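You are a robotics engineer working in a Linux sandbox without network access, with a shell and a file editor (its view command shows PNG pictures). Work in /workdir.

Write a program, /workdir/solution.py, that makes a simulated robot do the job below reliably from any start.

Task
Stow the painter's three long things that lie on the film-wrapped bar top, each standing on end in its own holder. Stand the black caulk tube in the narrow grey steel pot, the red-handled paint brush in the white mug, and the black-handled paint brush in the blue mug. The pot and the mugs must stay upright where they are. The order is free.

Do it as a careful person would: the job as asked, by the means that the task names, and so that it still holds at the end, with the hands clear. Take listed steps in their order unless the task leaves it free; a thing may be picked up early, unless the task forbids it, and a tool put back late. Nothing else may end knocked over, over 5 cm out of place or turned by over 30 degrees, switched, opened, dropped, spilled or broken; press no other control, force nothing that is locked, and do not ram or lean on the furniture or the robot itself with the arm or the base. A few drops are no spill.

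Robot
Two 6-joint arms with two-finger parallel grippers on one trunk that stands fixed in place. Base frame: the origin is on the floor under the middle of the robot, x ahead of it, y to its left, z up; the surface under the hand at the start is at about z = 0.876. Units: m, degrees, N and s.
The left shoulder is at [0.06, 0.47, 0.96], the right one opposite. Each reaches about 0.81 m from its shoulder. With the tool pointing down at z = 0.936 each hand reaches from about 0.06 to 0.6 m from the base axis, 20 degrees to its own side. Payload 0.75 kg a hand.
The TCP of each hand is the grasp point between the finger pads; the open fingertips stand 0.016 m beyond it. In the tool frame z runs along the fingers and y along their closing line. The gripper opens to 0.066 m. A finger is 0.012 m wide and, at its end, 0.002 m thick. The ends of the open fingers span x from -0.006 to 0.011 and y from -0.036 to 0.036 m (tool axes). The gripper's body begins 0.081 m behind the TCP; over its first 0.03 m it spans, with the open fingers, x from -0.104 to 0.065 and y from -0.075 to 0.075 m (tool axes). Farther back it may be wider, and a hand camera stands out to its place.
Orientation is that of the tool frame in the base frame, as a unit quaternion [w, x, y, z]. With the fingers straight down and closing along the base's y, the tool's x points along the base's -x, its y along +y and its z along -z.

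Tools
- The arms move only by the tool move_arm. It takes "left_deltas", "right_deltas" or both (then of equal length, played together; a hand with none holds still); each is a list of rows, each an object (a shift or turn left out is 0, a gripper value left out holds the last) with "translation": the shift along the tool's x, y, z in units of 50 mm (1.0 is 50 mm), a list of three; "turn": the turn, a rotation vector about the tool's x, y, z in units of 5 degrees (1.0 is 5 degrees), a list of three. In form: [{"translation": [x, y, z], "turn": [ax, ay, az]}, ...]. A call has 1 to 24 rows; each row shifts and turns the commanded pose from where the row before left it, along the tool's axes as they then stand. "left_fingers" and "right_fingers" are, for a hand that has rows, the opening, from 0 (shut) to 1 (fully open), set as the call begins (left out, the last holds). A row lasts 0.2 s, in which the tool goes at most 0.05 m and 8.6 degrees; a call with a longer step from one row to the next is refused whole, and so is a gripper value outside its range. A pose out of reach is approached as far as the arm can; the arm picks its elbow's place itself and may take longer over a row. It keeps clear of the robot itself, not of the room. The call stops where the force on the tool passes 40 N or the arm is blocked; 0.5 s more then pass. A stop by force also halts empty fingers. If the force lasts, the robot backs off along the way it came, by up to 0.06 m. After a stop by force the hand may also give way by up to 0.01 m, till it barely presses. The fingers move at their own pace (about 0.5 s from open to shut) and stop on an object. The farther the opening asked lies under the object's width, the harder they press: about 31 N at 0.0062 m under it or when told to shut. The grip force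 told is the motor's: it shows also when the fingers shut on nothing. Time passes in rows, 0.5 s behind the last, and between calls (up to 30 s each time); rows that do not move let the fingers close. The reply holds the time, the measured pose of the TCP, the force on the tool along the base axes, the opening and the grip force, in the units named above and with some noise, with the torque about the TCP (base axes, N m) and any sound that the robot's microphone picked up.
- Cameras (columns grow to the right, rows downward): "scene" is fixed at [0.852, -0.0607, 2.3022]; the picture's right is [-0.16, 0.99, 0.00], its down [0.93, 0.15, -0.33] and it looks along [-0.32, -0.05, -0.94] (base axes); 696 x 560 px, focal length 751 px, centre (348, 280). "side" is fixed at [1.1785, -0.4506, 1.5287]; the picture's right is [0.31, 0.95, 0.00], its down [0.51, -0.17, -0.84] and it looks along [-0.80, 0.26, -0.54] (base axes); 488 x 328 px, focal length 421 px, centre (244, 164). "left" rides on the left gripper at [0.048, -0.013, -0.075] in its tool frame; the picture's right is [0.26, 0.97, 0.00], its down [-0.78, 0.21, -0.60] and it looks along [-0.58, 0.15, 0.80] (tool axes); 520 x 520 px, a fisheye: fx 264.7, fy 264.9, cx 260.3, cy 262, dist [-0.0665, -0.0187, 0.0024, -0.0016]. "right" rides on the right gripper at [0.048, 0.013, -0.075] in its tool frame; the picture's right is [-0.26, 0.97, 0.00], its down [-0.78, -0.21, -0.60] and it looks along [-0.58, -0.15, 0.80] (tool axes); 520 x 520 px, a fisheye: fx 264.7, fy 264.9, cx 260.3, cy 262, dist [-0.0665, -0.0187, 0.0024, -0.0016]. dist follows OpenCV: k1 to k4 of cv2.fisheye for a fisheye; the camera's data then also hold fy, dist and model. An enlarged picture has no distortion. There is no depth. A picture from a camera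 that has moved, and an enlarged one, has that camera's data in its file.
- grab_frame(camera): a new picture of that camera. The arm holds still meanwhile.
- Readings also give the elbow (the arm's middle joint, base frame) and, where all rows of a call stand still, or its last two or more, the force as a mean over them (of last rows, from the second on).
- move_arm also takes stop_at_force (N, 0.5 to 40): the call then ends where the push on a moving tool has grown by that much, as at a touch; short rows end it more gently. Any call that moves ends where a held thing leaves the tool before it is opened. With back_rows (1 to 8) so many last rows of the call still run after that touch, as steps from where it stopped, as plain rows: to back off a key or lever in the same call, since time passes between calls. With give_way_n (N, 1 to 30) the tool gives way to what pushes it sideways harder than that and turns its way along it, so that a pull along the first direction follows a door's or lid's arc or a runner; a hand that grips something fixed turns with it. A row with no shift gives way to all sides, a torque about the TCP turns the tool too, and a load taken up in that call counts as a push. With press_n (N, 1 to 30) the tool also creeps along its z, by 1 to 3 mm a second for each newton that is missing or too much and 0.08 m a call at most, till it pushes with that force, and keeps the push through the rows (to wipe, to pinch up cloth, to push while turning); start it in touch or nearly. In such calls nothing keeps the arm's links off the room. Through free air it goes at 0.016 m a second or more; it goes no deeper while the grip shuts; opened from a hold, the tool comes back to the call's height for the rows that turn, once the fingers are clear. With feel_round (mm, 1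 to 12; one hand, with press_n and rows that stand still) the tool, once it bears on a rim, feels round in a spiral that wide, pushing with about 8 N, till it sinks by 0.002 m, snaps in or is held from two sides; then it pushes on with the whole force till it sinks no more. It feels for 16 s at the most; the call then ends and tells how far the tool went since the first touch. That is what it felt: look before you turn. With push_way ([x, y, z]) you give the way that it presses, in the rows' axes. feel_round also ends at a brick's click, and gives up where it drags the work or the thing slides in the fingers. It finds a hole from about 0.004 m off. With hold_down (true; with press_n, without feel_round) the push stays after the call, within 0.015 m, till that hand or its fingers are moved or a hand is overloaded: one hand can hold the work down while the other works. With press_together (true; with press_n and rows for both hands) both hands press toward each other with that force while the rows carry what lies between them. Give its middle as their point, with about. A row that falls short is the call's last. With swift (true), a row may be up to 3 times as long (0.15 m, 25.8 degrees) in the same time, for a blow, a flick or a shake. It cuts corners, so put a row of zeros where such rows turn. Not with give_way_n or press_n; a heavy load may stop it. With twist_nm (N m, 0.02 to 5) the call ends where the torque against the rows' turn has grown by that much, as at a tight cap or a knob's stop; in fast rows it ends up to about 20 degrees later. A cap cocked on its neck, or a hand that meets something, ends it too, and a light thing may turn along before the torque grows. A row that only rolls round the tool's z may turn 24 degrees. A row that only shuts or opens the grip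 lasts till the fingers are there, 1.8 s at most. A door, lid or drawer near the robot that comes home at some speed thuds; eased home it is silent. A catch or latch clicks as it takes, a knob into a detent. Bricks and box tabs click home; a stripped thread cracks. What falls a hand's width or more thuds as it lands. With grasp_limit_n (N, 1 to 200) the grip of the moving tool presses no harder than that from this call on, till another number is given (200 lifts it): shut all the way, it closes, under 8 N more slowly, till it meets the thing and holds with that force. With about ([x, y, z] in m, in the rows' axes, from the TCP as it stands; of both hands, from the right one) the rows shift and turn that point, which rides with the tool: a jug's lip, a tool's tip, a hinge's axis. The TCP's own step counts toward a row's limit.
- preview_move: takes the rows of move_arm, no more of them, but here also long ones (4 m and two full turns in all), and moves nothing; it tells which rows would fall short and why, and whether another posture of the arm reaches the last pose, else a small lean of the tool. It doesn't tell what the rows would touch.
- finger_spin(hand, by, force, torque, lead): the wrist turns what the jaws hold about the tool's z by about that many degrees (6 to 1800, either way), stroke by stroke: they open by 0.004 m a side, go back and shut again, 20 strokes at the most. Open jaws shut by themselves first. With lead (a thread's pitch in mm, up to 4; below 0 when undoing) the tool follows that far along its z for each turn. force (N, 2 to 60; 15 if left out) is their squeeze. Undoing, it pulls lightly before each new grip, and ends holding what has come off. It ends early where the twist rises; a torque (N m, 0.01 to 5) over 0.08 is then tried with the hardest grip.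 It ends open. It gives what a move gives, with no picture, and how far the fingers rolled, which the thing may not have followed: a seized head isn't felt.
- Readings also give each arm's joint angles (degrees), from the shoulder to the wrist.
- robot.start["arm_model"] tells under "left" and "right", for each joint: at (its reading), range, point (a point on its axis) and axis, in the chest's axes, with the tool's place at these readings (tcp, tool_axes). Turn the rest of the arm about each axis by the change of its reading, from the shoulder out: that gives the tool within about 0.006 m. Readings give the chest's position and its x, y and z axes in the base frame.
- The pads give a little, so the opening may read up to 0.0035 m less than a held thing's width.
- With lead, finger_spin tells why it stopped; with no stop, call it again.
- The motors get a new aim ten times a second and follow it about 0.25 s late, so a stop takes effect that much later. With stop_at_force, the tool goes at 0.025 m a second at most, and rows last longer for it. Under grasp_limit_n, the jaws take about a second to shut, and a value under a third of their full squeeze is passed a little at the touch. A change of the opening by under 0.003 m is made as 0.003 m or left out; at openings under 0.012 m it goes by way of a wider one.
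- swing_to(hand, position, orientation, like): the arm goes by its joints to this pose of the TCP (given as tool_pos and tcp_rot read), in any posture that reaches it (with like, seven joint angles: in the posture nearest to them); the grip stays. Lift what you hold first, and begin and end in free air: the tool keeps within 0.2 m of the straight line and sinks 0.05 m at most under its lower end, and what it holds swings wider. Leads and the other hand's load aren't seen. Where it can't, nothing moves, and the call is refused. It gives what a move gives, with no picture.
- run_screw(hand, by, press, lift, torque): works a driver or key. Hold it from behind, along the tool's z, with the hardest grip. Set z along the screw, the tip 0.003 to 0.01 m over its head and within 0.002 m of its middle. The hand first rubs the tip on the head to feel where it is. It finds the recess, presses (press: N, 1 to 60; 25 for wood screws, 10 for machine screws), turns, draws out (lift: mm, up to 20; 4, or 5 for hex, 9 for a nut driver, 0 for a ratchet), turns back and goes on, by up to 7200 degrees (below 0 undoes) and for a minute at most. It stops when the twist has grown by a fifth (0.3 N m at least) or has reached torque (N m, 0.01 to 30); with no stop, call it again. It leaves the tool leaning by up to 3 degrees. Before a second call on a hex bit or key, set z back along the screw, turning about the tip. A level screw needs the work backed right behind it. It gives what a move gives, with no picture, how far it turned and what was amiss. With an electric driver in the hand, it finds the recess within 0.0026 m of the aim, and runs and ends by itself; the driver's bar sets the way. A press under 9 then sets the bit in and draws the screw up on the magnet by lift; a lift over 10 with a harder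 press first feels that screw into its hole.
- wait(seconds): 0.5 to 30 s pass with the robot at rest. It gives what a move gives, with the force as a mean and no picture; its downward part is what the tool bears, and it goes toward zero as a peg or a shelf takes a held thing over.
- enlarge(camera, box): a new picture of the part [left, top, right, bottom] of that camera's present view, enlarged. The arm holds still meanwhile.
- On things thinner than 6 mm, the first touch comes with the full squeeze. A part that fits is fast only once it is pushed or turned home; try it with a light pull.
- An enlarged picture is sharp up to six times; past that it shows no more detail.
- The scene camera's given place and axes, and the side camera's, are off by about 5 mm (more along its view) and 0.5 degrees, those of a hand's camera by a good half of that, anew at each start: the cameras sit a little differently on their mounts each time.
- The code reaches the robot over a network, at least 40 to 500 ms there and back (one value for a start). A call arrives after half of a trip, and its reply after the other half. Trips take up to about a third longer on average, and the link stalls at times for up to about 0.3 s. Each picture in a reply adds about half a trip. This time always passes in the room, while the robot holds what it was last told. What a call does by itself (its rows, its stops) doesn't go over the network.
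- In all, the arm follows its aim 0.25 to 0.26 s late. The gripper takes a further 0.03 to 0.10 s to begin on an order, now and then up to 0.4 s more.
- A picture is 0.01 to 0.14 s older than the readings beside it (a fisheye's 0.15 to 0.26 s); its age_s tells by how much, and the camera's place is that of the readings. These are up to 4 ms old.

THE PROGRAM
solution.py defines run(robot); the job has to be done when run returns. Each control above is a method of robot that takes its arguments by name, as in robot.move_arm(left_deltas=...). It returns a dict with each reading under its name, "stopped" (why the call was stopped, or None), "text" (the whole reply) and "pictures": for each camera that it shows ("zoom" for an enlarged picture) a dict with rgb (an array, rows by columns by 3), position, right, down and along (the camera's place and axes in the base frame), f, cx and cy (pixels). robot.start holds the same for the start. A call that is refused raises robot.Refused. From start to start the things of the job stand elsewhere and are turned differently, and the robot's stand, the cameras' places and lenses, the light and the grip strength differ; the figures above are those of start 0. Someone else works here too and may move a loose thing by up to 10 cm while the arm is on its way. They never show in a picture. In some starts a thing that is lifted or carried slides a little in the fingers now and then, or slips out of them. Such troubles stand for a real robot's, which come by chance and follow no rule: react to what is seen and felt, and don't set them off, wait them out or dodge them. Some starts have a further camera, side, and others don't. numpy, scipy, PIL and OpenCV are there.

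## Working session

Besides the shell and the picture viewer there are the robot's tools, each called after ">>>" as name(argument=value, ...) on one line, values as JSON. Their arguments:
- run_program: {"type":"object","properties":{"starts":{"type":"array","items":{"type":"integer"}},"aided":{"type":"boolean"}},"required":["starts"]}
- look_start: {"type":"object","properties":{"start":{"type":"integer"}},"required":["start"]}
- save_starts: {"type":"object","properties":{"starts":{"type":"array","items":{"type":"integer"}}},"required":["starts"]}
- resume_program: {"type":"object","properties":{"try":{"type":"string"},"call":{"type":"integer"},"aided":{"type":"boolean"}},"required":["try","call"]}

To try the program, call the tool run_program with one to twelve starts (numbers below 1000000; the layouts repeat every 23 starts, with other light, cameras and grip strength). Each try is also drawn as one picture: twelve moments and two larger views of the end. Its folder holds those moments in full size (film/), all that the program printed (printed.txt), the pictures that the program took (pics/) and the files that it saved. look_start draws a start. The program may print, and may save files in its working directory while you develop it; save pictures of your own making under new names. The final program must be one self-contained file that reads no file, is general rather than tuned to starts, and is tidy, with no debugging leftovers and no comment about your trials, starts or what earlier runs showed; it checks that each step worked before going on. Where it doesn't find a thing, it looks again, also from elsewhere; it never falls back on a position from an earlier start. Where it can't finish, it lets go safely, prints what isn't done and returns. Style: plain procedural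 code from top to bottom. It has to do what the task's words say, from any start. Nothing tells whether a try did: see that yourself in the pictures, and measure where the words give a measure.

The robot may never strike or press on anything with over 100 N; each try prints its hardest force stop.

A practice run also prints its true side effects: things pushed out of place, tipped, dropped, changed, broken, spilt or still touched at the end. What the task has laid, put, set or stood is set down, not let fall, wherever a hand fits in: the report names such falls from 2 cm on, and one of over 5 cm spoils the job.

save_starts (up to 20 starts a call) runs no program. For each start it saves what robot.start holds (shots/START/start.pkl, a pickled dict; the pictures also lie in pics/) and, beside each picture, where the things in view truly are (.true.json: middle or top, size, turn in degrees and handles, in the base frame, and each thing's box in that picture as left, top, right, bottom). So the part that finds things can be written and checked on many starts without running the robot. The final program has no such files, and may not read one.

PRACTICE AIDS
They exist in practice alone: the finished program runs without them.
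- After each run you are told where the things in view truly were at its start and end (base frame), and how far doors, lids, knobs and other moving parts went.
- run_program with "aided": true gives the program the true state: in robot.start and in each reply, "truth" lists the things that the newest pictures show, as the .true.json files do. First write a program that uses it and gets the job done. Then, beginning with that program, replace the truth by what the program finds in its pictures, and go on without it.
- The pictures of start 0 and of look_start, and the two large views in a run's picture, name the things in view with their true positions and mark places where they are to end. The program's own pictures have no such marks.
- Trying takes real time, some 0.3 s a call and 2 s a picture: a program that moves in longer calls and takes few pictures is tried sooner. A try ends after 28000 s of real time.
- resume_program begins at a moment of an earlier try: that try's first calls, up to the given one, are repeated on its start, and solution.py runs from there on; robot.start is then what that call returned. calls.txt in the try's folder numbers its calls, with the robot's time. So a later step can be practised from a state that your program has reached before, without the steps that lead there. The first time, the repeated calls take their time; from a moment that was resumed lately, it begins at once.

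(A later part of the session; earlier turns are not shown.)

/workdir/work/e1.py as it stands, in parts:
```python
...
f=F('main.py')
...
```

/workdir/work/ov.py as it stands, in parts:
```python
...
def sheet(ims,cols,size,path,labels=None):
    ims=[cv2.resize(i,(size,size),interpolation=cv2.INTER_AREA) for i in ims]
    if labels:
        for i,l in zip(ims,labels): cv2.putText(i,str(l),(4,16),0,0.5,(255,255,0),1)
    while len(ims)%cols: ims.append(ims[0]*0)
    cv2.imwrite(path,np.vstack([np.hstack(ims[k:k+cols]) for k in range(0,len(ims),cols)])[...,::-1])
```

View /workdir/runs/026_start209/film.png

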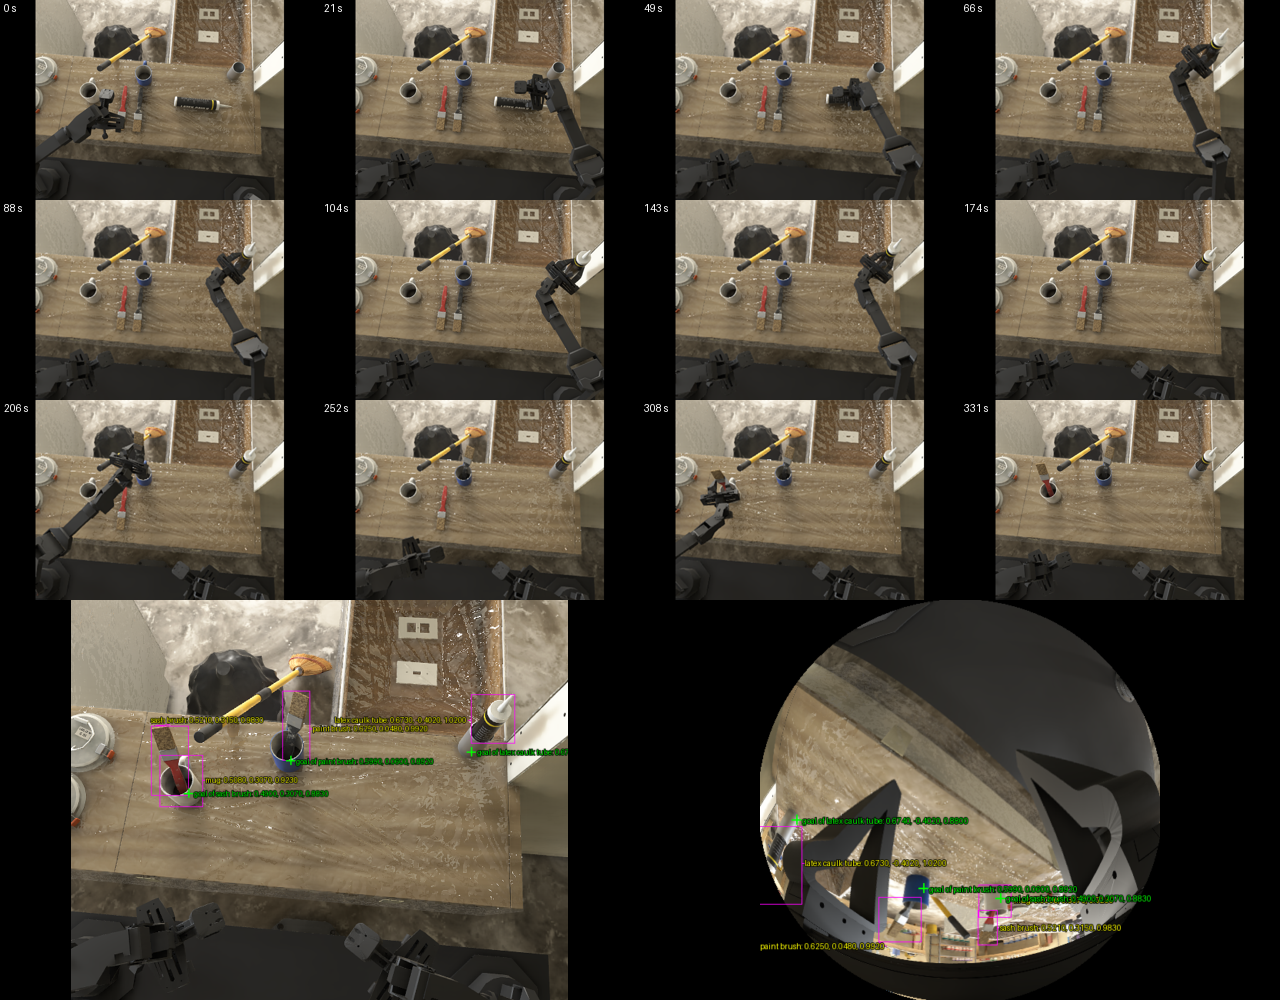

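```bash
cd /workdir/work; cat main.py harness.py > ../solution.py; cat pr.sh; cat ../runs/026_start209/calls.txt | cut -c1-150 | sed -n 1,12p
```

```text
#!/bin/bash
# pr.sh RUN START : compact log
grep -v -E "^    near (blue|white|pot|red|black|tube) .*@|picture scene|^PLAN.*XX" ../runs/$(printf %03d $1)_start$2/printed.txt | sed -E 's/ \(the readings are from after the stop\).*//; s/stopped in row ([0-9]+) \((left|right) hand\): the force on the tool passed its limit at/STOP r\1/' | cut -c1-170
1 3.4 s move_arm
2 9.1 s move_arm
3 9.9 s move_arm
4 10.0 s grab_frame
5 21.1 s move_arm
6 21.2 s grab_frame
7 21.7 s grab_frame
8 23.5 s move_arm
9 24.5 s move_arm
10 24.6 s grab_frame
11 29.4 s move_arm
12 29.6 s grab_frame
```

>>> run_program(starts=[209,200,202,206], aided=true)

```text
start 209: the program ran to its end; ended at 278 s after 194 calls; force stops 0; side effects: none; picture: runs/027_start209/film.png
truly, at the start (base frame, m): latex caulk tube middle [0.49, -0.241, 0.903], turned 90.0 degrees; stick pot top [0.666, -0.391, 0.88], turned 124.0 degrees; sash brush middle [0.442, 0.15, 0.895], turned 180.0 degrees; mug top [0.49, 0.307, 0.883], turned 0.0 degrees; paint brush middle [0.439, 0.07, 0.895], turned -180.0 degrees; mug top [0.6, 0.06, 0.892], turned 0.0 degrees; mug middle [0.508, 0.307, 0.923], turned 0.0 degrees; mug middle [0.617, 0.06, 0.933], turned 0.0 degrees
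truly, at the end (base frame, m): latex caulk tube middle [0.667, -0.391, 1.02], turned -48.0 degrees; stick pot top [0.666, -0.391, 0.88], turned 124.0 degrees; sash brush middle [0.52, 0.317, 0.983], turned 17.0 degrees; mug top [0.49, 0.307, 0.883], turned 0.0 degrees; paint brush middle [0.627, 0.053, 0.992], turned -14.0 degrees; mug top [0.6, 0.06, 0.892], turned 0.0 degrees; mug middle [0.508, 0.307, 0.923], turned 0.0 degrees
39.6 Fz 7
  #131 t175 left rows 4 {'left_fingers': 1} pos [593.3,48.4,1039.2] F [-3.,2.,-1.] w 0.0660  
  #134 picture left
    near blue 0.72 [594.,45.,985.] ax[-0.073,0.028,0.997]
    STAND black thing 0.69 foot [-21.4,5.,8.] lean 33
  #137 picture scene
    bar tube 0.13 [719.,256.,903.] ax[0.009,0.999,-0.044]
    bar black 0.39 [693.,191.,892.] ax[-0.748,0.663,-0.021]
PLAN red cost 0.28 left tilt 15 at 0.152 way 1
  #139 picture scene
  #140 picture left
    near red 0.75 [413.,150.,892.] ax[-0.999,-0.013,-0.038]
  #143 picture left
    near red 0.71 [410.,149.,892.] ax[-1.,-0.005,-0.017]
  #145 picture left
    near red 0.53 [409.,148.,892.] ax[-1.,-0.003,-0.027]
    offset [-1.3,-2.5,0.]
    CREEP short 8.6 Fz 20 z 903.7
    EASE z 903.9 Fz 7
  #156 t221 left rows 4 {'left_fingers': 0} pos [405.4,146.1,903.8] F [-4.,2.,8.] w 0.0373  
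  #159 picture scene
  #162 picture left
    held red True 0.85/0.85 tcp in thing [12.8,1.5,149.3] tilt 11.2 side -0.6 foot [471.7,301.5,1026.8] ax [0.255,0.08,0.964]
  #163 picture scene
  #164 picture left
    near white 0.88 [499.,302.,981.] ax[0.012,0.008,1.]
    near white 0.69 [498.,302.,980.] ax[0.009,-0.01,1.]
    CREEP short -1.7 Fz 6 z 1147.3
  #170 picture left
    in_place (0.129, 0.2) True n 19 median 0.24 mm
    SIGHT 0.57 holder [498.,300.,979.] ax[0.008,-0.011,1.] moved [-1.1,-2.,-0.9] foot in holder [-8.1,-0.8,114.] ax [0.191,0.038,0.981]
    CREEP short 1.5 Fz 5 z 1100.0
  #175 picture left
    in_place (0.129, 0.2) True n 19 median 0.24 mm
    SIGHT 0.59 holder [496.,299.,978.] ax[0.007,-0.011,1.] moved [-2.,-0.7,-1.3] foot in holder [-6.3,-0.7,67.9] ax [0.182,0.038,0.983]
    CREEP short 30.5 Fz 17 z 1035.0
    EASE z 1035.2 Fz 3
  #189 t263 left rows 4 {'left_fingers': 1} pos [505.6,299.7,1035.2] F [1.,0.,1.] w 0.0660  
  #191 picture left
    near white 0.70 [494.,297.,982.] ax[-0.067,0.003,0.998]
    STAND red thing 0.79 foot [-9.9,-3.6,1.] lean 24
  #194 picture scene
    bar tube 0.14 [780.,194.,903.] ax[0.659,-0.752,0.01]
    bar black 0.40 [706.,68.,892.] ax[0.985,0.098,-0.143]
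    bar red 0.50 [577.,366.,892.] ax[0.865,0.501,-0.002]
Done: the caulk tube in the steel pot.
Done: the black-handled brush in the blue mug.
Done: the red-handled brush in the white mug.
END latex caulk tube [0.667, -0.391, 1.02] tilt 0 [0.88, 1.16]
END sash brush [0.52, 0.317, 0.983] tilt 59 [0.883, 1.083]
END paint brush [0.627, 0.053, 0.992] tilt 61 [0.891, 1.093]
END mug [0.508, 0.307, 0.923] tilt 0 [0.876, 0.971]

start 200: the program ran to its end; ended at 341 s after 193 calls; force stops 0; side effects: none; picture: runs/027_start200/film.png
truly, at the start (base frame, m): latex caulk tube middle [0.54, -0.241, 0.903], turned 90.0 degrees; sash brush middle [0.377, 0.275, 0.886], turned -48.0 degrees; mug top [0.54, 0.307, 0.883], turned 0.0 degrees; paint brush middle [0.489, 0.07, 0.895], turned -180.0 degrees; mug top [0.65, 0.06, 0.892], turned 0.0 degrees; mug middle [0.558, 0.307, 0.923], turned 0.0 degrees; mug middle [0.667, 0.06, 0.933], turned 0.0 degrees
truly, at the end (base frame, m): latex caulk tube middle [0.623, -0.393, 1.02], turned -56.0 degrees; stick pot top [0.622, -0.392, 0.88], turned 92.0 degrees; sash brush middle [0.567, 0.323, 0.983], turned 30.0 degrees; mug top [0.54, 0.307, 0.883], turned 0.0 degrees; paint brush middle [0.678, 0.054, 0.992], turned -12.0 degrees; mug top [0.65, 0.06, 0.892], turned 0.0 degrees
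 1045.2
    EASE z 1044.2 Fz 4
  #131 t216 left rows 4 {'left_fingers': 1} pos [650.2,51.3,1043.8] F [3.,-2.,-1.] w 0.0661  
  #134 picture left
    near blue 0.77 [654.,42.,994.] ax[-0.102,0.049,0.994]
    STAND black thing 0.68 foot [-22.5,1.6,10.2] lean 35
  #137 picture scene
    bar tube 0.14 [770.,341.,903.] ax[-0.005,1.,-0.004]
    bar black 0.45 [755.,51.,892.] ax[0.953,-0.245,-0.18]
PLAN red cost 1.00 left tilt 5 at 0.150 way 1
  #140 picture scene
  #141 picture left
    near red 0.80 [401.,264.,881.] ax[0.713,-0.698,-0.058]
  #143 picture left
    near red 0.75 [402.,259.,879.] ax[0.703,-0.708,-0.068]
  #145 picture left
    near red 0.71 [402.,257.,879.] ax[0.7,-0.71,-0.078]
    offset [3.,7.3,0.]
    CREEP short 9.6 Fz 22 z 892.6
    EASE z 892.8 Fz 4
  #154 t268 left rows 4 {'left_fingers': 0} pos [404.9,258.8,892.2] F [0.,2.,6.] w 0.0378  
  #157 picture scene
  #162 picture left
    held red True 0.82/0.82 tcp in thing [10.5,-3.,147.4] tilt 1.7 side 0.2 foot [527.8,302.3,1030.9] ax [0.213,0.113,0.97]
  #163 picture scene
  #164 picture left
    near white 0.88 [559.,303.,986.] ax[-0.065,-0.002,0.998]
  #166 picture left
    near white 0.76 [558.,301.,982.] ax[-0.061,-0.001,0.998]
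    CREEP short -2.8 Fz 1 z 1146.3
  #170 picture left
    in_place (0.129, 0.2) True n 21 median 0.39 mm
    SIGHT 0.70 holder [559.,299.,983.] ax[-0.07,0.002,0.998] moved [4.3,-2.2,-0.5] foot in holder [-10.5,-1.9,111.4] ax [0.173,0.085,0.981]
    CREEP short -0.9 Fz 5 z 1099.2
  #176 picture left
    in_place (0.129, 0.2) True n 20 median 0.35 mm
    SIGHT 0.74 holder [558.,298.,983.] ax[-0.084,0.002,0.996] moved [1.5,-1.1,0.] foot in holder [-8.6,-2.3,64.3] ax [0.179,0.087,0.98]
    CREEP short 33.5 Fz 13 z 1040.5
    EASE z 1040.3 Fz 2
  #188 t325 left rows 4 {'left_fingers': 1} pos [554.5,305.4,1036.] F [2.,-2.,2.] w 0.0661  
  #190 picture left
    near white 0.60 [553.,297.,992.] ax[-0.125,-0.002,0.992]
    STAND red thing 0.81 foot [-17.8,-11.9,5.5] lean 33
  #193 picture scene
    bar tube 0.15 [769.,332.,903.] ax[-0.019,1.,0.015]
    bar black 0.45 [755.,53.,892.] ax[0.954,-0.242,-0.176]
    bar red 0.49 [623.,363.,892.] ax[0.852,0.523,-0.026]
Done: the caulk tube in the steel pot.
Done: the black-handled brush in the blue mug.
Done: the red-handled brush in the white mug.
END latex caulk tube [0.623, -0.393, 1.02] tilt 0 [0.88, 1.16]
END sash brush [0.567, 0.323, 0.983] tilt 60 [0.883, 1.083]
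END paint brush [0.678, 0.054, 0.992] tilt 61 [0.891, 1.093]

start 202: the program ran to its end; ended at 258 s after 187 calls; force stops 0; side effects: none; picture: runs/027_start202/film.png
truly, at the start (base frame, m): latex caulk tube middle [0.49, -0.141, 0.903], turned 90.0 degrees; stick pot top [0.643, -0.295, 0.88], turned 134.0 degrees; sash brush middle [0.442, 0.25, 0.895], turned 180.0 degrees; mug top [0.49, 0.407, 0.883], turned 0.0 degrees; paint brush middle [0.439, 0.17, 0.895], turned -180.0 degrees; mug top [0.6, 0.16, 0.892], turned 0.0 degrees; mug middle [0.508, 0.407, 0.923], turned 0.0 degrees; mug middle [0.617, 0.16, 0.933], turned 0.0 degrees
truly, at the end (base frame, m): latex caulk tube middle [0.643, -0.294, 1.02], turned -44.0 degrees; stick pot top [0.643, -0.295, 0.88], turned 134.0 degrees; sash brush middle [0.514, 0.427, 0.983], turned 40.0 degrees; mug top [0.49, 0.407, 0.883], turned 0.0 degrees; paint brush middle [0.628, 0.154, 0.992], turned -11.0 degrees; mug top [0.6, 0.16, 0.892], turned 0.0 degrees
rt 31.6 Fz 12 z 1039.5
    EASE z 1039.6 Fz 3
  #129 t165 left rows 4 {'left_fingers': 1} pos [606.2,172.1,1037.4] F [-2.,1.,4.] w 0.0659  
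  #132 picture left
    near blue 0.79 [593.,174.,972.] ax[-0.014,0.077,0.997]
    STAND black thing 0.58 foot [-23.1,2.5,6.1] lean 33
  #135 picture scene
    bar tube 0.36 [776.,-507.,903.] ax[-0.012,-0.939,0.345]
    bar black 0.31 [691.,351.,892.] ax[-0.8,0.599,0.011]
PLAN red cost 0.33 left tilt 15 at 0.152 way 1
  #138 picture scene
  #139 picture left
    near red 0.72 [399.,247.,894.] ax[-0.997,-0.063,0.04]
  #142 picture left
    near red 0.44 [403.,252.,890.] ax[-0.998,-0.067,0.015]
  #144 picture left
    near red 0.34 [404.,251.,894.] ax[-0.997,-0.076,0.021]
    offset [-0.9,2.6,0.]
    CREEP short 6.7 Fz 26 z 904.1
    EASE z 904.6 Fz 6
  #153 t208 left rows 4 {'left_fingers': 0} pos [400.3,250.7,903.5] F [-6.,6.,2.] w 0.0374  
  #156 picture scene
  #160 picture left
    held red True 0.79/0.79 tcp in thing [7.5,1.9,152.9] tilt 14.9 side -0.2 foot [481.3,398.6,1024.7] ax [0.132,0.143,0.981]
  #161 picture scene
  #162 picture left
    near white 0.72 [486.,397.,968.] ax[0.06,0.059,0.996]
    near white 0.76 [484.,396.,968.] ax[0.001,0.075,0.997]
    CREEP short -2.2 Fz 3 z 1135.5
  #166 picture left
    in_place (0.129, 0.2) True n 18 median 0.26 mm
    SIGHT 0.76 holder [483.,400.,967.] ax[0.002,0.077,0.997] moved [-0.2,1.6,-1.1] foot in holder [-5.3,-8.,112.6] ax [0.134,0.137,0.981]
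    CREEP short -1.5 Fz 5 z 1086.3
  #172 picture left
    in_place (0.129, 0.2) True n 19 median 0.25 mm
    SIGHT 0.69 holder [483.,405.,966.] ax[0.002,0.076,0.997] moved [-0.4,1.4,-1.1] foot in holder [-5.3,-7.,64.3] ax [0.137,0.134,0.981]
    CREEP short 31.4 Fz 13 z 1026.1
    EASE z 1026.2 Fz 1
  #183 t245 left rows 4 {'left_fingers': 1} pos [494.5,422.1,1023.5] F [-2.,0.,2.] w 0.0659  
  #185 picture left
    near white 0.62 [476.,412.,962.] ax[-0.004,0.056,0.998]
    STAND red thing 0.87 foot [-18.4,-17.7,6.6] lean 33
  #187 picture scene
    bar tube 0.22 [764.,-501.,903.] ax[0.022,-0.985,0.172]
    bar black 0.29 [692.,352.,892.] ax[-0.8,0.599,0.012]
    bar red 0.42 [521.,491.,892.] ax[0.46,0.887,-0.04]
Done: the caulk tube in the steel pot.
Done: the black-handled brush in the blue mug.
Done: the red-handled brush in the white mug.
END latex caulk tube [0.643, -0.294, 1.02] tilt 0 [0.88, 1.16]
END sash brush [0.514, 0.427, 0.983] tilt 60 [0.883, 1.083]
END paint brush [0.628, 0.154, 0.992] tilt 61 [0.891, 1.093]

start 206: the program ran to its end; ended at 268 s after 190 calls; force stops 0; side effects: none; picture: runs/027_start206/film.png
truly, at the start (base frame, m): latex caulk tube middle [0.49, -0.141, 0.903], turned 90.0 degrees; stick pot top [0.464, -0.35, 0.88], turned -9.0 degrees; sash brush middle [0.441, 0.25, 0.895], turned -180.0 degrees; mug top [0.49, 0.408, 0.883], turned 0.0 degrees; paint brush middle [0.439, 0.17, 0.895], turned -180.0 degrees; mug top [0.6, 0.16, 0.892], turned 0.0 degrees; mug middle [0.617, 0.16, 0.933], turned 0.0 degrees; mug middle [0.508, 0.408, 0.923], turned 0.0 degrees; stirrer pot middle [0.464, -0.35, 0.926], turned -9.0 degrees
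truly, at the end (base frame, m): latex caulk tube middle [0.464, -0.35, 1.02], turned 169.0 degrees; stick pot top [0.464, -0.35, 0.88], turned -9.0 degrees; sash brush middle [0.515, 0.426, 0.983], turned 37.0 degrees; mug top [0.49, 0.407, 0.883], turned 0.0 degrees; paint brush middle [0.628, 0.157, 0.992], turned -7.0 degrees; mug top [0.6, 0.16, 0.892], turned 0.0 degrees; stirrer pot middle [0.464, -0.35, 0.926], turned -9.0 degrees
72 left rows 4 {'left_fingers': 1} pos [610.2,170.3,1041.9] F [3.,-2.,1.] w 0.0660  
  #132 picture left
    near blue 0.79 [602.,175.,974.] ax[-0.039,-0.025,0.999]
    STAND black thing 0.64 foot [-9.3,0.7,-0.7] lean 27
  #135 picture scene
    bar tube 0.43 [760.,434.,903.] ax[0.496,0.858,0.134]
    bar black 0.38 [689.,295.,892.] ax[-0.936,0.349,-0.042]
PLAN red cost 0.31 left tilt 15 at 0.152 way 1
  #138 picture scene
  #139 picture left
    near red 0.67 [402.,258.,888.] ax[-0.999,0.025,0.025]
  #142 picture left
    near red 0.56 [404.,258.,889.] ax[-0.999,0.024,0.035]
  #144 picture left
    near red 0.47 [405.,258.,889.] ax[-0.999,0.024,0.034]
    offset [3.2,-6.3,0.]
    CREEP short 9.6 Fz 22 z 901.8
    EASE z 901.9 Fz 3
  #155 t217 left rows 4 {'left_fingers': 0} pos [402.3,258.5,901.8] F [1.,-2.,7.] w 0.0370  
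  #158 picture scene
  #162 picture left
    held red True 0.83/0.83 tcp in thing [11.4,-0.9,153.] tilt 15.4 side 0.9 foot [485.1,413.8,1023.1] ax [0.15,0.101,0.983]
  #163 picture scene
  #164 picture left
    near white 0.71 [484.,418.,976.] ax[0.011,0.096,0.995]
    near white 0.77 [483.,416.,970.] ax[0.044,-0.014,0.999]
    CREEP short -1.1 Fz 6 z 1141.1
  #170 picture left
    in_place (0.129, 0.2) True n 19 median 0.26 mm
    SIGHT 0.70 holder [484.,416.,970.] ax[0.043,-0.015,0.999] moved [-0.5,0.4,-0.4] foot in holder [-6.2,-4.6,114.] ax [0.147,0.118,0.982]
    CREEP short -1.1 Fz 7 z 1091.0
  #175 picture left
    in_place (0.129, 0.2) True n 19 median 0.38 mm
    SIGHT 0.68 holder [487.,417.,969.] ax[0.042,-0.017,0.999] moved [0.6,1.2,-0.5] foot in holder [-8.2,-7.,64.4] ax [0.149,0.125,0.981]
    CREEP short 32.5 Fz 13 z 1031.5
    EASE z 1031.3 Fz 1
  #186 t254 left rows 4 {'left_fingers': 1} pos [498.8,422.1,1029.] F [0.,-0.,2.] w 0.0660  
  #188 picture left
    near white 0.64 [485.,418.,969.] ax[0.022,-0.039,0.999]
    STAND red thing 0.88 foot [-16.1,-12.8,3.5] lean 31
  #190 picture scene
    bar tube 0.43 [761.,434.,903.] ax[0.506,0.853,0.128]
    bar black 0.36 [709.,63.,892.] ax[0.02,-1.,0.003]
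    bar red 0.43 [539.,478.,892.] ax[0.689,0.72,-0.084]
Done: the caulk tube in the steel pot.
Done: the black-handled brush in the blue mug.
Done: the red-handled brush in the white mug.
END latex caulk tube [0.464, -0.35, 1.02] tilt 0 [0.88, 1.16]
END sash brush [0.515, 0.426, 0.983] tilt 60 [0.883, 1.083]
END paint brush [0.628, 0.157, 0.992] tilt 61 [0.891, 1.094]
END stirrer pot [0.464, -0.35, 0.926] tilt 0 [0.876, 0.976]
```

```bash
cd /workdir/work; for s in 209 200 202 206; do echo "=== $s"; ./pr.sh 27 $s | awk '/PLAN tube/{p=1} /PLAN (black|red)/{p=0} p' | grep -v "picture"; done
```

```text
=== 209
PLAN tube cost 0.91 right tilt 15 at 0.118 way 1
    near tube 0.60 [491.,-217.,902.] ax[0.009,-0.999,-0.047]
    near tube 0.57 [493.,-216.,901.] ax[0.013,-0.999,-0.051]
    near tube 0.59 [492.,-217.,903.] ax[0.004,-0.999,-0.036]
    offset [-2.7,-0.6,0.]
    CREEP short -1.7 Fz 5 z 902.3
    EASE z 902.3 Fz 5
  #20 t36 right rows 4 {'right_fingers': 0} pos [492.6,-216.9,901.9] F [4.,1.,8.] w 0.0442  
    ring 0.85    foot 0.62    held tube True 0.50/0.40 tcp in thing [-0.5,3.3,117.7] tilt 12.0 side 0.4 foot [610.4,-407.6,1026.8] ax [0.031,-0.042,0.999]
    near pot 0.82 [671.,-399.,975.] ax[0.023,-0.,1.]
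    near pot 0.77 [672.,-399.,970.] ax[0.018,-0.004,1.]
    CREEP short -1.9 Fz 2 z 1115.6
    in_place (0.09799999999999999, 0.2) True n 19 median 0.20 mm
    SIGHT 0.70 holder [671.,-396.,970.] ax[0.016,-0.007,1.] moved [-1.5,2.8,-1.] foot in holder [1.3,-3.2,128.] ax [0.009,0.004,1.]
    in_place (-0.001, 0.011) True n 14 median 0.45 mm
    CREEP short -1.5 Fz -6 z 1098.1
    in_place (0.09799999999999999, 0.2) True n 20 median 0.20 mm
    SIGHT 0.65 holder [672.,-396.,971.] ax[0.016,-0.002,1.] moved [-0.1,0.1,1.1] foot in holder [0.5,-0.5,109.4] ax [0.008,0.002,1.]
    in_place (-0.001, 0.011) True n 15 median 0.35 mm
    CREEP short 2.3 Fz 1 z 1076.0
    in_place (0.09799999999999999, 0.2) True n 19 median 0.40 mm
    SIGHT 0.60 holder [670.,-396.,973.] ax[0.016,-0.,1.] moved [-1.8,-0.1,1.8] foot in holder [2.6,0.1,85.6] ax [-0.,-0.005,1.]
    CREEP short -0.5 Fz 1 z 1039.9
    in_place (0.09799999999999999, 0.2) True n 20 median 0.45 mm
    SIGHT 0.46 holder [671.,-397.,973.] ax[0.016,0.003,1.] moved [0.1,-0.5,0.4] foot in holder [-0.1,1.5,49.1] ax [-0.001,-0.007,1.]
    CREEP short 35.3 Fz 12 z 995.1
    EASE z 995.0 Fz 3
  #71 t92 right rows 4 {'right_fingers': 1} pos [670.7,-399.9,995.] F [-1.,-2.,0.] w 0.0660  
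    near pot 0.39 [666.,-399.,980.] ax[-0.036,-0.021,0.999]
    STAND tube thing 0.75 foot [0.1,-2.8,-2.1] lean 2
    bar tube 0.13 [733.,-602.,903.] ax[-0.077,-0.943,0.323]
=== 200
PLAN tube cost 0.59 right tilt 15 at 0.118 way 1
    near tube 0.62 [545.,-219.,901.] ax[-0.024,-0.999,-0.047]
    near tube 0.63 [545.,-219.,902.] ax[-0.02,-0.999,-0.045]
    near tube 0.54 [544.,-219.,903.] ax[-0.024,-0.999,-0.034]
    offset [1.8,2.2,0.]
    CREEP short -1.5 Fz 7 z 902.8
    EASE z 902.8 Fz 7
  #17 t39 right rows 4 {'right_fingers': 0} pos [542.7,-218.9,901.6] F [7.,3.,10.] w 0.0441  
    ring 0.77    foot 0.87    held tube True 0.45/0.42 tcp in thing [-1.3,3.5,117.8] tilt 12.0 side -0.2 foot [555.1,-409.6,1032.8] ax [0.025,-0.049,0.999]
    near pot 0.77 [634.,-389.,976.] ax[-0.016,-0.017,1.]
    near pot 0.78 [632.,-390.,977.] ax[-0.014,-0.008,1.]
    CREEP short 0.7 Fz -0 z 1125.8
    in_place (0.09799999999999999, 0.2) True n 16 median 0.36 mm
    SIGHT 0.69 holder [631.,-389.,975.] ax[-0.017,-0.011,1.] moved [-1.1,1.,-0.6] foot in holder [1.1,-2.4,132.5] ax [0.03,0.022,0.999]
    in_place (-0.001, 0.011) True n 15 median 0.57 mm
    CREEP short 4.4 Fz 2 z 1109.5
    in_place (0.09799999999999999, 0.2) True n 15 median 0.09 mm
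    SIGHT 0.68 holder [631.,-389.,975.] ax[-0.018,-0.011,1.] moved [0.1,0.,-0.6] foot in holder [0.8,-0.1,116.8] ax [-0.007,-0.004,1.]
    in_place (-0.001, 0.011) True n 16 median 0.37 mm
    CREEP short -1.8 Fz 2 z 1075.9
    in_place (0.09799999999999999, 0.2) True n 18 median 0.58 mm
    SIGHT 0.56 holder [628.,-389.,976.] ax[-0.017,-0.007,1.] moved [-1.7,0.8,1.] foot in holder [1.7,-0.1,82.1] ax [0.003,-0.005,1.]
    CREEP short 0.7 Fz 2 z 1044.5
    in_place (0.09799999999999999, 0.2) True n 17 median 0.35 mm
    SIGHT 0.51 holder [629.,-389.,975.] ax[-0.018,-0.004,1.] moved [1.1,-0.2,-0.7] foot in holder [-0.9,0.2,51.4] ax [0.002,-0.,1.]
    CREEP short 37.4 Fz 15 z 999.4
    EASE z 999.5 Fz 2
  #74 t118 right rows 4 {'right_fingers': 1} pos [625.6,-393.4,999.3] F [-2.,-0.,-0.] w 0.0661  
    near pot 0.46 [620.,-383.,984.] ax[-0.063,0.036,0.997]
    STAND tube thing 0.57 foot [0.6,0.9,-0.9] lean 3
    bar tube 0.16 [521.,56.,903.] ax[-0.997,0.074,0.035]
=== 202
PLAN tube cost 1.24 right tilt 15 at 0.118 way 1
    near tube 0.62 [488.,-118.,904.] ax[0.048,-0.996,-0.075]
    near tube 0.65 [488.,-119.,905.] ax[0.043,-0.997,-0.06]
    near tube 0.62 [489.,-120.,905.] ax[0.036,-0.998,-0.06]
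    offset [-1.4,0.2,0.]
    CREEP short 2.5 Fz 6 z 908.6
    EASE z 908.6 Fz 6
  #17 t31 right rows 4 {'right_fingers': 0} pos [489.7,-120.,908.2] F [-10.,-6.,2.] w 0.0462  
    ring 0.62    foot 0.74    held tube True 0.50/0.45 tcp in thing [3.2,-1.6,116.3] tilt 9.9 side 0.0 foot [575.2,-326.2,1030.9] ax [0.054,-0.072,0.996]
    near pot 0.80 [636.,-305.,967.] ax[0.06,0.005,0.998]
    near pot 0.82 [636.,-305.,967.] ax[0.055,0.016,0.998]
    CREEP short -8.9 Fz -0 z 1104.0
    in_place (0.09799999999999999, 0.2) True n 19 median 0.22 mm
    SIGHT 0.64 holder [638.,-304.,972.] ax[0.058,0.02,0.998] moved [-1.,0.5,0.7] foot in holder [2.1,-1.1,116.3] ax [-0.007,-0.005,1.]
    in_place (-0.001, 0.011) True n 15 median 0.54 mm
    CREEP short 2.8 Fz 1 z 1102.6
    in_place (0.09799999999999999, 0.2) True n 19 median 0.14 mm
    SIGHT 0.63 holder [638.,-304.,972.] ax[0.059,0.022,0.998] moved [-0.2,-0.1,0.2] foot in holder [-0.,1.,114.7] ax [-0.007,-0.006,1.]
    in_place (-0.001, 0.011) True n 16 median 0.63 mm
    CREEP short 1.7 Fz -6 z 1074.5
    in_place (0.09799999999999999, 0.2) True n 18 median 0.10 mm
    SIGHT 0.59 holder [638.,-304.,973.] ax[0.057,0.023,0.998] moved [-1.5,-0.,1.5] foot in holder [1.8,0.3,85.1] ax [0.008,0.003,1.]
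    CREEP short -1.3 Fz 2 z 1038.3
    in_place (0.09799999999999999, 0.2) True n 18 median 0.16 mm
    SIGHT 0.49 holder [639.,-303.,975.] ax[0.056,0.024,0.998] moved [-1.1,-0.7,1.3] foot in holder [1.5,0.1,47.7] ax [-0.002,0.005,1.]
    CREEP short 33.2 Fz 14 z 993.0
    EASE z 993.2 Fz 4
  #70 t86 right rows 4 {'right_fingers': 1} pos [641.5,-299.4,989.6] F [-15.,-10.,3.] w 0.0659  
    near pot 0.47 [639.,-303.,975.] ax[0.05,0.018,0.999]
    STAND tube thing 0.68 foot [1.4,0.8,0.1] lean 0
    bar tube 0.21 [750.,-510.,903.] ax[0.054,-0.991,0.119]
=== 206
PLAN tube cost 0.40 right tilt 15 at 0.118 way 1
    near tube 0.60 [495.,-115.,909.] ax[-0.029,-0.997,-0.065]
    near tube 0.06 [497.,-96.,900.] ax[0.143,-0.989,0.045]
Setback: the caulk tube is not where it was.
    near tube 0.08 [475.,-117.,903.] ax[-0.149,-0.988,0.047]
    bar tube 0.71 [492.,-184.,903.] ax[0.143,-0.989,-0.028]
PLAN tube cost 0.65 right tilt 5 at 0.118 way 1
    near tube 0.46 [486.,-196.,907.] ax[-0.006,-1.,0.011]
    near tube 0.56 [496.,-197.,905.] ax[0.101,-0.995,-0.011]
    near tube 0.56 [495.,-196.,905.] ax[0.093,-0.996,-0.008]
    offset [1.8,-6.4,0.]
    CREEP short 1.6 Fz 4 z 908.0
    EASE z 908.0 Fz 4
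  #26 t49 right rows 4 {'right_fingers': 0} pos [495.,-196.1,907.9] F [-1.,-1.,5.] w 0.0469  
    ring 0.79    foot 0.74    held tube True 0.48/0.44 tcp in thing [4.4,3.8,116.9] tilt 3.6 side 0.0 foot [405.3,-362.7,1016.4] ax [0.025,-0.023,0.999]
    near pot 0.76 [469.,-337.,974.] ax[-0.005,-0.042,0.999]
    near pot 0.66 [467.,-338.,975.] ax[-0.013,-0.036,0.999]
    CREEP short -8.3 Fz -2 z 1113.9
    in_place (0.09799999999999999, 0.2) True n 20 median 0.31 mm
    SIGHT 0.67 holder [466.,-339.,973.] ax[-0.013,-0.033,0.999] moved [-0.4,-0.1,-0.7] foot in holder [1.1,-0.2,123.9] ax [0.005,-0.,1.]
    in_place (-0.001, 0.011) True n 14 median 0.66 mm
    CREEP short 1.9 Fz 1 z 1103.8
    in_place (0.09799999999999999, 0.2) True n 21 median 0.17 mm
    SIGHT 0.65 holder [466.,-339.,973.] ax[-0.012,-0.031,0.999] moved [-0.,0.1,-0.6] foot in holder [0.7,0.7,114.4] ax [-0.008,-0.004,1.]
    in_place (-0.001, 0.011) True n 15 median 0.40 mm
    CREEP short -3.0 Fz 1 z 1071.4
    in_place (0.09799999999999999, 0.2) True n 21 median 0.31 mm
    SIGHT 0.50 holder [464.,-340.,973.] ax[-0.015,-0.03,0.999] moved [-1.4,-0.1,0.6] foot in holder [0.7,-0.8,81.3] ax [0.002,-0.001,1.]
    CREEP short 0.5 Fz 2 z 1040.6
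    in_place (0.09799999999999999, 0.2) True n 21 median 0.29 mm
    SIGHT 0.48 holder [462.,-341.,976.] ax[-0.017,-0.034,0.999] moved [-1.5,-0.2,3.] foot in holder [1.,-0.9,47.5] ax [0.005,0.007,1.]
    CREEP short 31.6 Fz 14 z 993.6
    EASE z 993.7 Fz 2
  #76 t100 right rows 4 {'right_fingers': 1} pos [456.4,-342.7,991.2] F [-1.,-3.,1.] w 0.0660  
    near pot 0.41 [459.,-339.,976.] ax[-0.029,-0.024,0.999]
    STAND tube thing 0.55 foot [1.5,4.7,-0.2] lean 1
    bar tube 0.43 [759.,434.,903.] ax[0.496,0.858,0.131]
```

```bash
cd /workdir/runs; ls 026_start209/pics | tr '\n' ' ' | cut -c1-1500; echo; cat 026_start209/pics/010_*.json; echo; for s in 209 200 202 206; do echo == $s; paste <(head -24 026_start$s/calls.txt) <(head -24 027_start$s/calls.txt) | tr '\n' '|' ; echo; done
```

```text
000_left.json 000_left.png 000_right.json 000_right.png 000_scene.json 000_scene.png 000_side.json 000_side.png 005_scene.json 005_scene.png 008_scene.json 008_scene.png 009_right.json 009_right.png 012_right.json 012_right.png 015_scene.json 015_scene.png 018_scene.json 018_scene.png 019_right.json 019_right.png 021_right.json 021_right.png 023_right.json 023_right.png 034_scene.json 034_scene.png 038_right.json 038_right.png 039_zoom.json 039_zoom.png 040_scene.json 040_scene.png 041_right.json 041_right.png 042_zoom.json 042_zoom.png 049_right.json 049_right.png 050_zoom.json 050_zoom.png 058_right.json 058_right.png 059_zoom.json 059_zoom.png 076_right.json 076_right.png 077_zoom.json 077_zoom.png 088_scene.json 088_scene.png 090_right.json 090_right.png 091_zoom.json 091_zoom.png 092_scene.json 092_scene.png 094_right.json 094_right.png 095_zoom.json 095_zoom.png 096_scene.json 096_scene.png 097_right.json 097_right.png 099_right.json 099_right.png 100_zoom.json 100_zoom.png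 109_right.json 109_right.png 110_zoom.json 110_zoom.png 121_right.json 121_right.png 122_zoom.json 122_zoom.png 133_right.json 133_right.png 134_zoom.json 134_zoom.png 141_right.json 141_right.png 142_zoom.json 142_zoom.png 160_right.json 160_right.png 163_scene.json 163_scene.png 165_scene.json 165_scene.png 166_left.json 166_left.png 168_left.json 168_left.png 170_left.json 170_left.png 180_scene.json 180_scene.png 185_left.json 185_left.png 186_scene.json 186_scene.png 187_left.json 187_left.png 1


== 209
1 3.4 s move_arm	1 3.4 s move_arm|2 9.1 s move_arm	2 9.1 s move_arm|3 9.9 s move_arm	3 9.9 s move_arm|4 10.0 s grab_frame	4 10.0 s grab_frame|5 21.1 s move_arm	5 20.9 s move_arm|6 21.2 s grab_frame	6 21.1 s grab_frame|7 21.7 s grab_frame	7 21.7 s grab_frame|8 23.5 s move_arm	8 23.5 s move_arm|9 24.5 s move_arm	9 24.5 s move_arm|10 24.6 s grab_frame	10 24.6 s grab_frame|11 29.4 s move_arm	11 26.3 s move_arm|12 29.6 s grab_frame	12 26.4 s grab_frame|13 36.4 s move_arm	13 27.8 s move_arm|14 36.5 s grab_frame	14 28.8 s move_arm|15 37.1 s grab_frame	15 30.1 s move_arm|16 39.1 s move_arm	16 31.1 s move_arm|17 39.2 s grab_frame	17 32.3 s move_arm|18 40.8 s move_arm	18 33.5 s move_arm|19 40.9 s grab_frame	19 34.7 s move_arm|20 42.3 s move_arm	20 36.3 s move_arm|21 43.5 s move_arm	21 38.5 s move_arm|22 44.7 s move_arm	22 40.0 s move_arm|23 46.0 s move_arm	23 40.1 s grab_frame|24 47.2 s move_arm	24 46.3 s move_arm|
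== 200
1 3.6 s move_arm	1 3.5 s move_arm|2 9.6 s move_arm	2 9.5 s move_arm|3 10.0 s grab_frame	3 9.9 s grab_frame|4 22.4 s move_arm	4 21.8 s move_arm|5 22.9 s grab_frame	5 22.2 s grab_frame|6 23.9 s grab_frame	6 23.2 s grab_frame|7 26.3 s move_arm	7 25.7 s move_arm|8 27.8 s move_arm	8 27.0 s move_arm|9 28.1 s grab_frame	9 27.3 s grab_frame|10 33.7 s move_arm	10 29.4 s move_arm|11 34.1 s grab_frame	11 29.7 s grab_frame|12 41.9 s move_arm	12 31.6 s move_arm|13 43.2 s move_arm	13 33.1 s move_arm|14 43.6 s grab_frame	14 34.6 s move_arm|15 44.5 s grab_frame	15 36.1 s move_arm|16 46.9 s move_arm	16 37.4 s move_arm|17 48.2 s move_arm	17 39.3 s move_arm|18 48.6 s grab_frame	18 41.8 s move_arm|19 50.6 s move_arm	19 43.7 s move_arm|20 51.0 s grab_frame	20 44.1 s grab_frame|21 52.7 s move_arm	21 50.4 s move_arm|22 54.2 s move_arm	22 51.9 s move_arm|23 55.8 s move_arm	23 52.2 s grab_frame|24 57.2 s move_arm	24 52.9 s enlarge|
== 202
1 3.4 s move_arm	1 3.4 s move_arm|2 6.7 s move_arm	2 6.6 s move_arm|3 6.8 s grab_frame	3 6.7 s grab_frame|4 18.4 s move_arm	4 17.6 s move_arm|5 18.5 s grab_frame	5 17.7 s grab_frame|6 19.1 s grab_frame	6 18.3 s grab_frame|7 21.1 s move_arm	7 20.3 s move_arm|8 22.0 s move_arm	8 21.3 s move_arm|9 23.0 s move_arm	9 21.4 s grab_frame|10 24.0 s move_arm	10 22.8 s move_arm|11 24.1 s grab_frame	11 22.9 s grab_frame|12 25.5 s move_arm	12 24.3 s move_arm|13 26.6 s move_arm	13 25.4 s move_arm|14 26.7 s grab_frame	14 26.6 s move_arm|15 28.1 s move_arm	15 27.8 s move_arm|16 29.3 s move_arm	16 29.0 s move_arm|17 30.5 s move_arm	17 30.6 s move_arm|18 31.7 s move_arm	18 32.8 s move_arm|19 32.9 s move_arm	19 34.4 s move_arm|20 34.5 s move_arm	20 34.6 s grab_frame|21 36.7 s move_arm	21 40.9 s move_arm|22 38.3 s move_arm	22 42.1 s move_arm|23 38.4 s grab_frame	23 42.2 s grab_frame|24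 44.7 s move_arm	24 42.4 s enlarge|
== 206
1 3.4 s move_arm	1 3.4 s move_arm|2 8.9 s move_arm	2 8.8 s move_arm|3 9.0 s grab_frame	3 8.9 s grab_frame|4 20.8 s move_arm	4 20.0 s move_arm|5 20.8 s grab_frame	5 20.0 s grab_frame|6 21.4 s grab_frame	6 20.6 s grab_frame|7 23.4 s move_arm	7 22.4 s move_arm|8 24.3 s move_arm	8 23.4 s move_arm|9 24.4 s grab_frame	9 23.5 s grab_frame|10 29.1 s move_arm	10 28.3 s move_arm|11 29.2 s grab_frame	11 28.3 s grab_frame|12 36.3 s move_arm	12 34.9 s move_arm|13 36.4 s grab_frame	13 35.0 s grab_frame|14 36.9 s grab_frame	14 35.5 s grab_frame|15 38.8 s move_arm	15 37.3 s move_arm|16 38.9 s grab_frame	16 38.5 s move_arm|17 40.5 s move_arm	17 38.6 s grab_frame|18 40.6 s grab_frame	18 40.2 s move_arm|19 41.9 s move_arm	19 41.4 s move_arm|20 43.1 s move_arm	20 41.4 s grab_frame|21 44.3 s move_arm	21 42.6 s move_arm|22 45.5 s move_arm	22 43.8 s move_arm|23 46.5 s move_arm	23 45.0 s move_arm|24 48.1 s move_arm	24 46.2 s move_arm|cat: '026_start209/pics/010_*.json': No such file or directory
```

```bash
cd /workdir/work; cat > sh.py <<'E'
import sys,glob,cv2,numpy as np
from ov import sheet
d=sys.argv[1]; a,b=d.split(':'); d=f'/workdir/runs/{int(a):03d}_start{b}/pics/'
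fs=[f for n in sys.argv[4:] for f in sorted(glob.glob(d+f'{int(n):03d}_*.png'))]
sheet([cv2.imread(f)[...,::-1].copy() for f in fs],int(sys.argv[2]),int(sys.argv[3]),'a.png',[f.split('/')[-1] for f in fs])
E
python3 sh.py 26:209 4 480 8 9 12 15 38 42 49 50 58 59 76 77 88 90 91 95; cat ../runs/026_start209/pics/012_right.json | tr -d '\n ' | cut -c1-600
```

```text
{"position":[0.4791,-0.2982,1.0197],"right":[-0.9679,0.2443,0.0591],"down":[0.1973,0.5927,0.7809],"along":[0.1558,0.7674,-0.6219],"f":264.7,"cx":260.3,"cy":262.0,"fy":264.9,"dist":[-0.0665,-0.0187,0.0024,-0.0016],"model":"fisheye","age_s":0.232}
```

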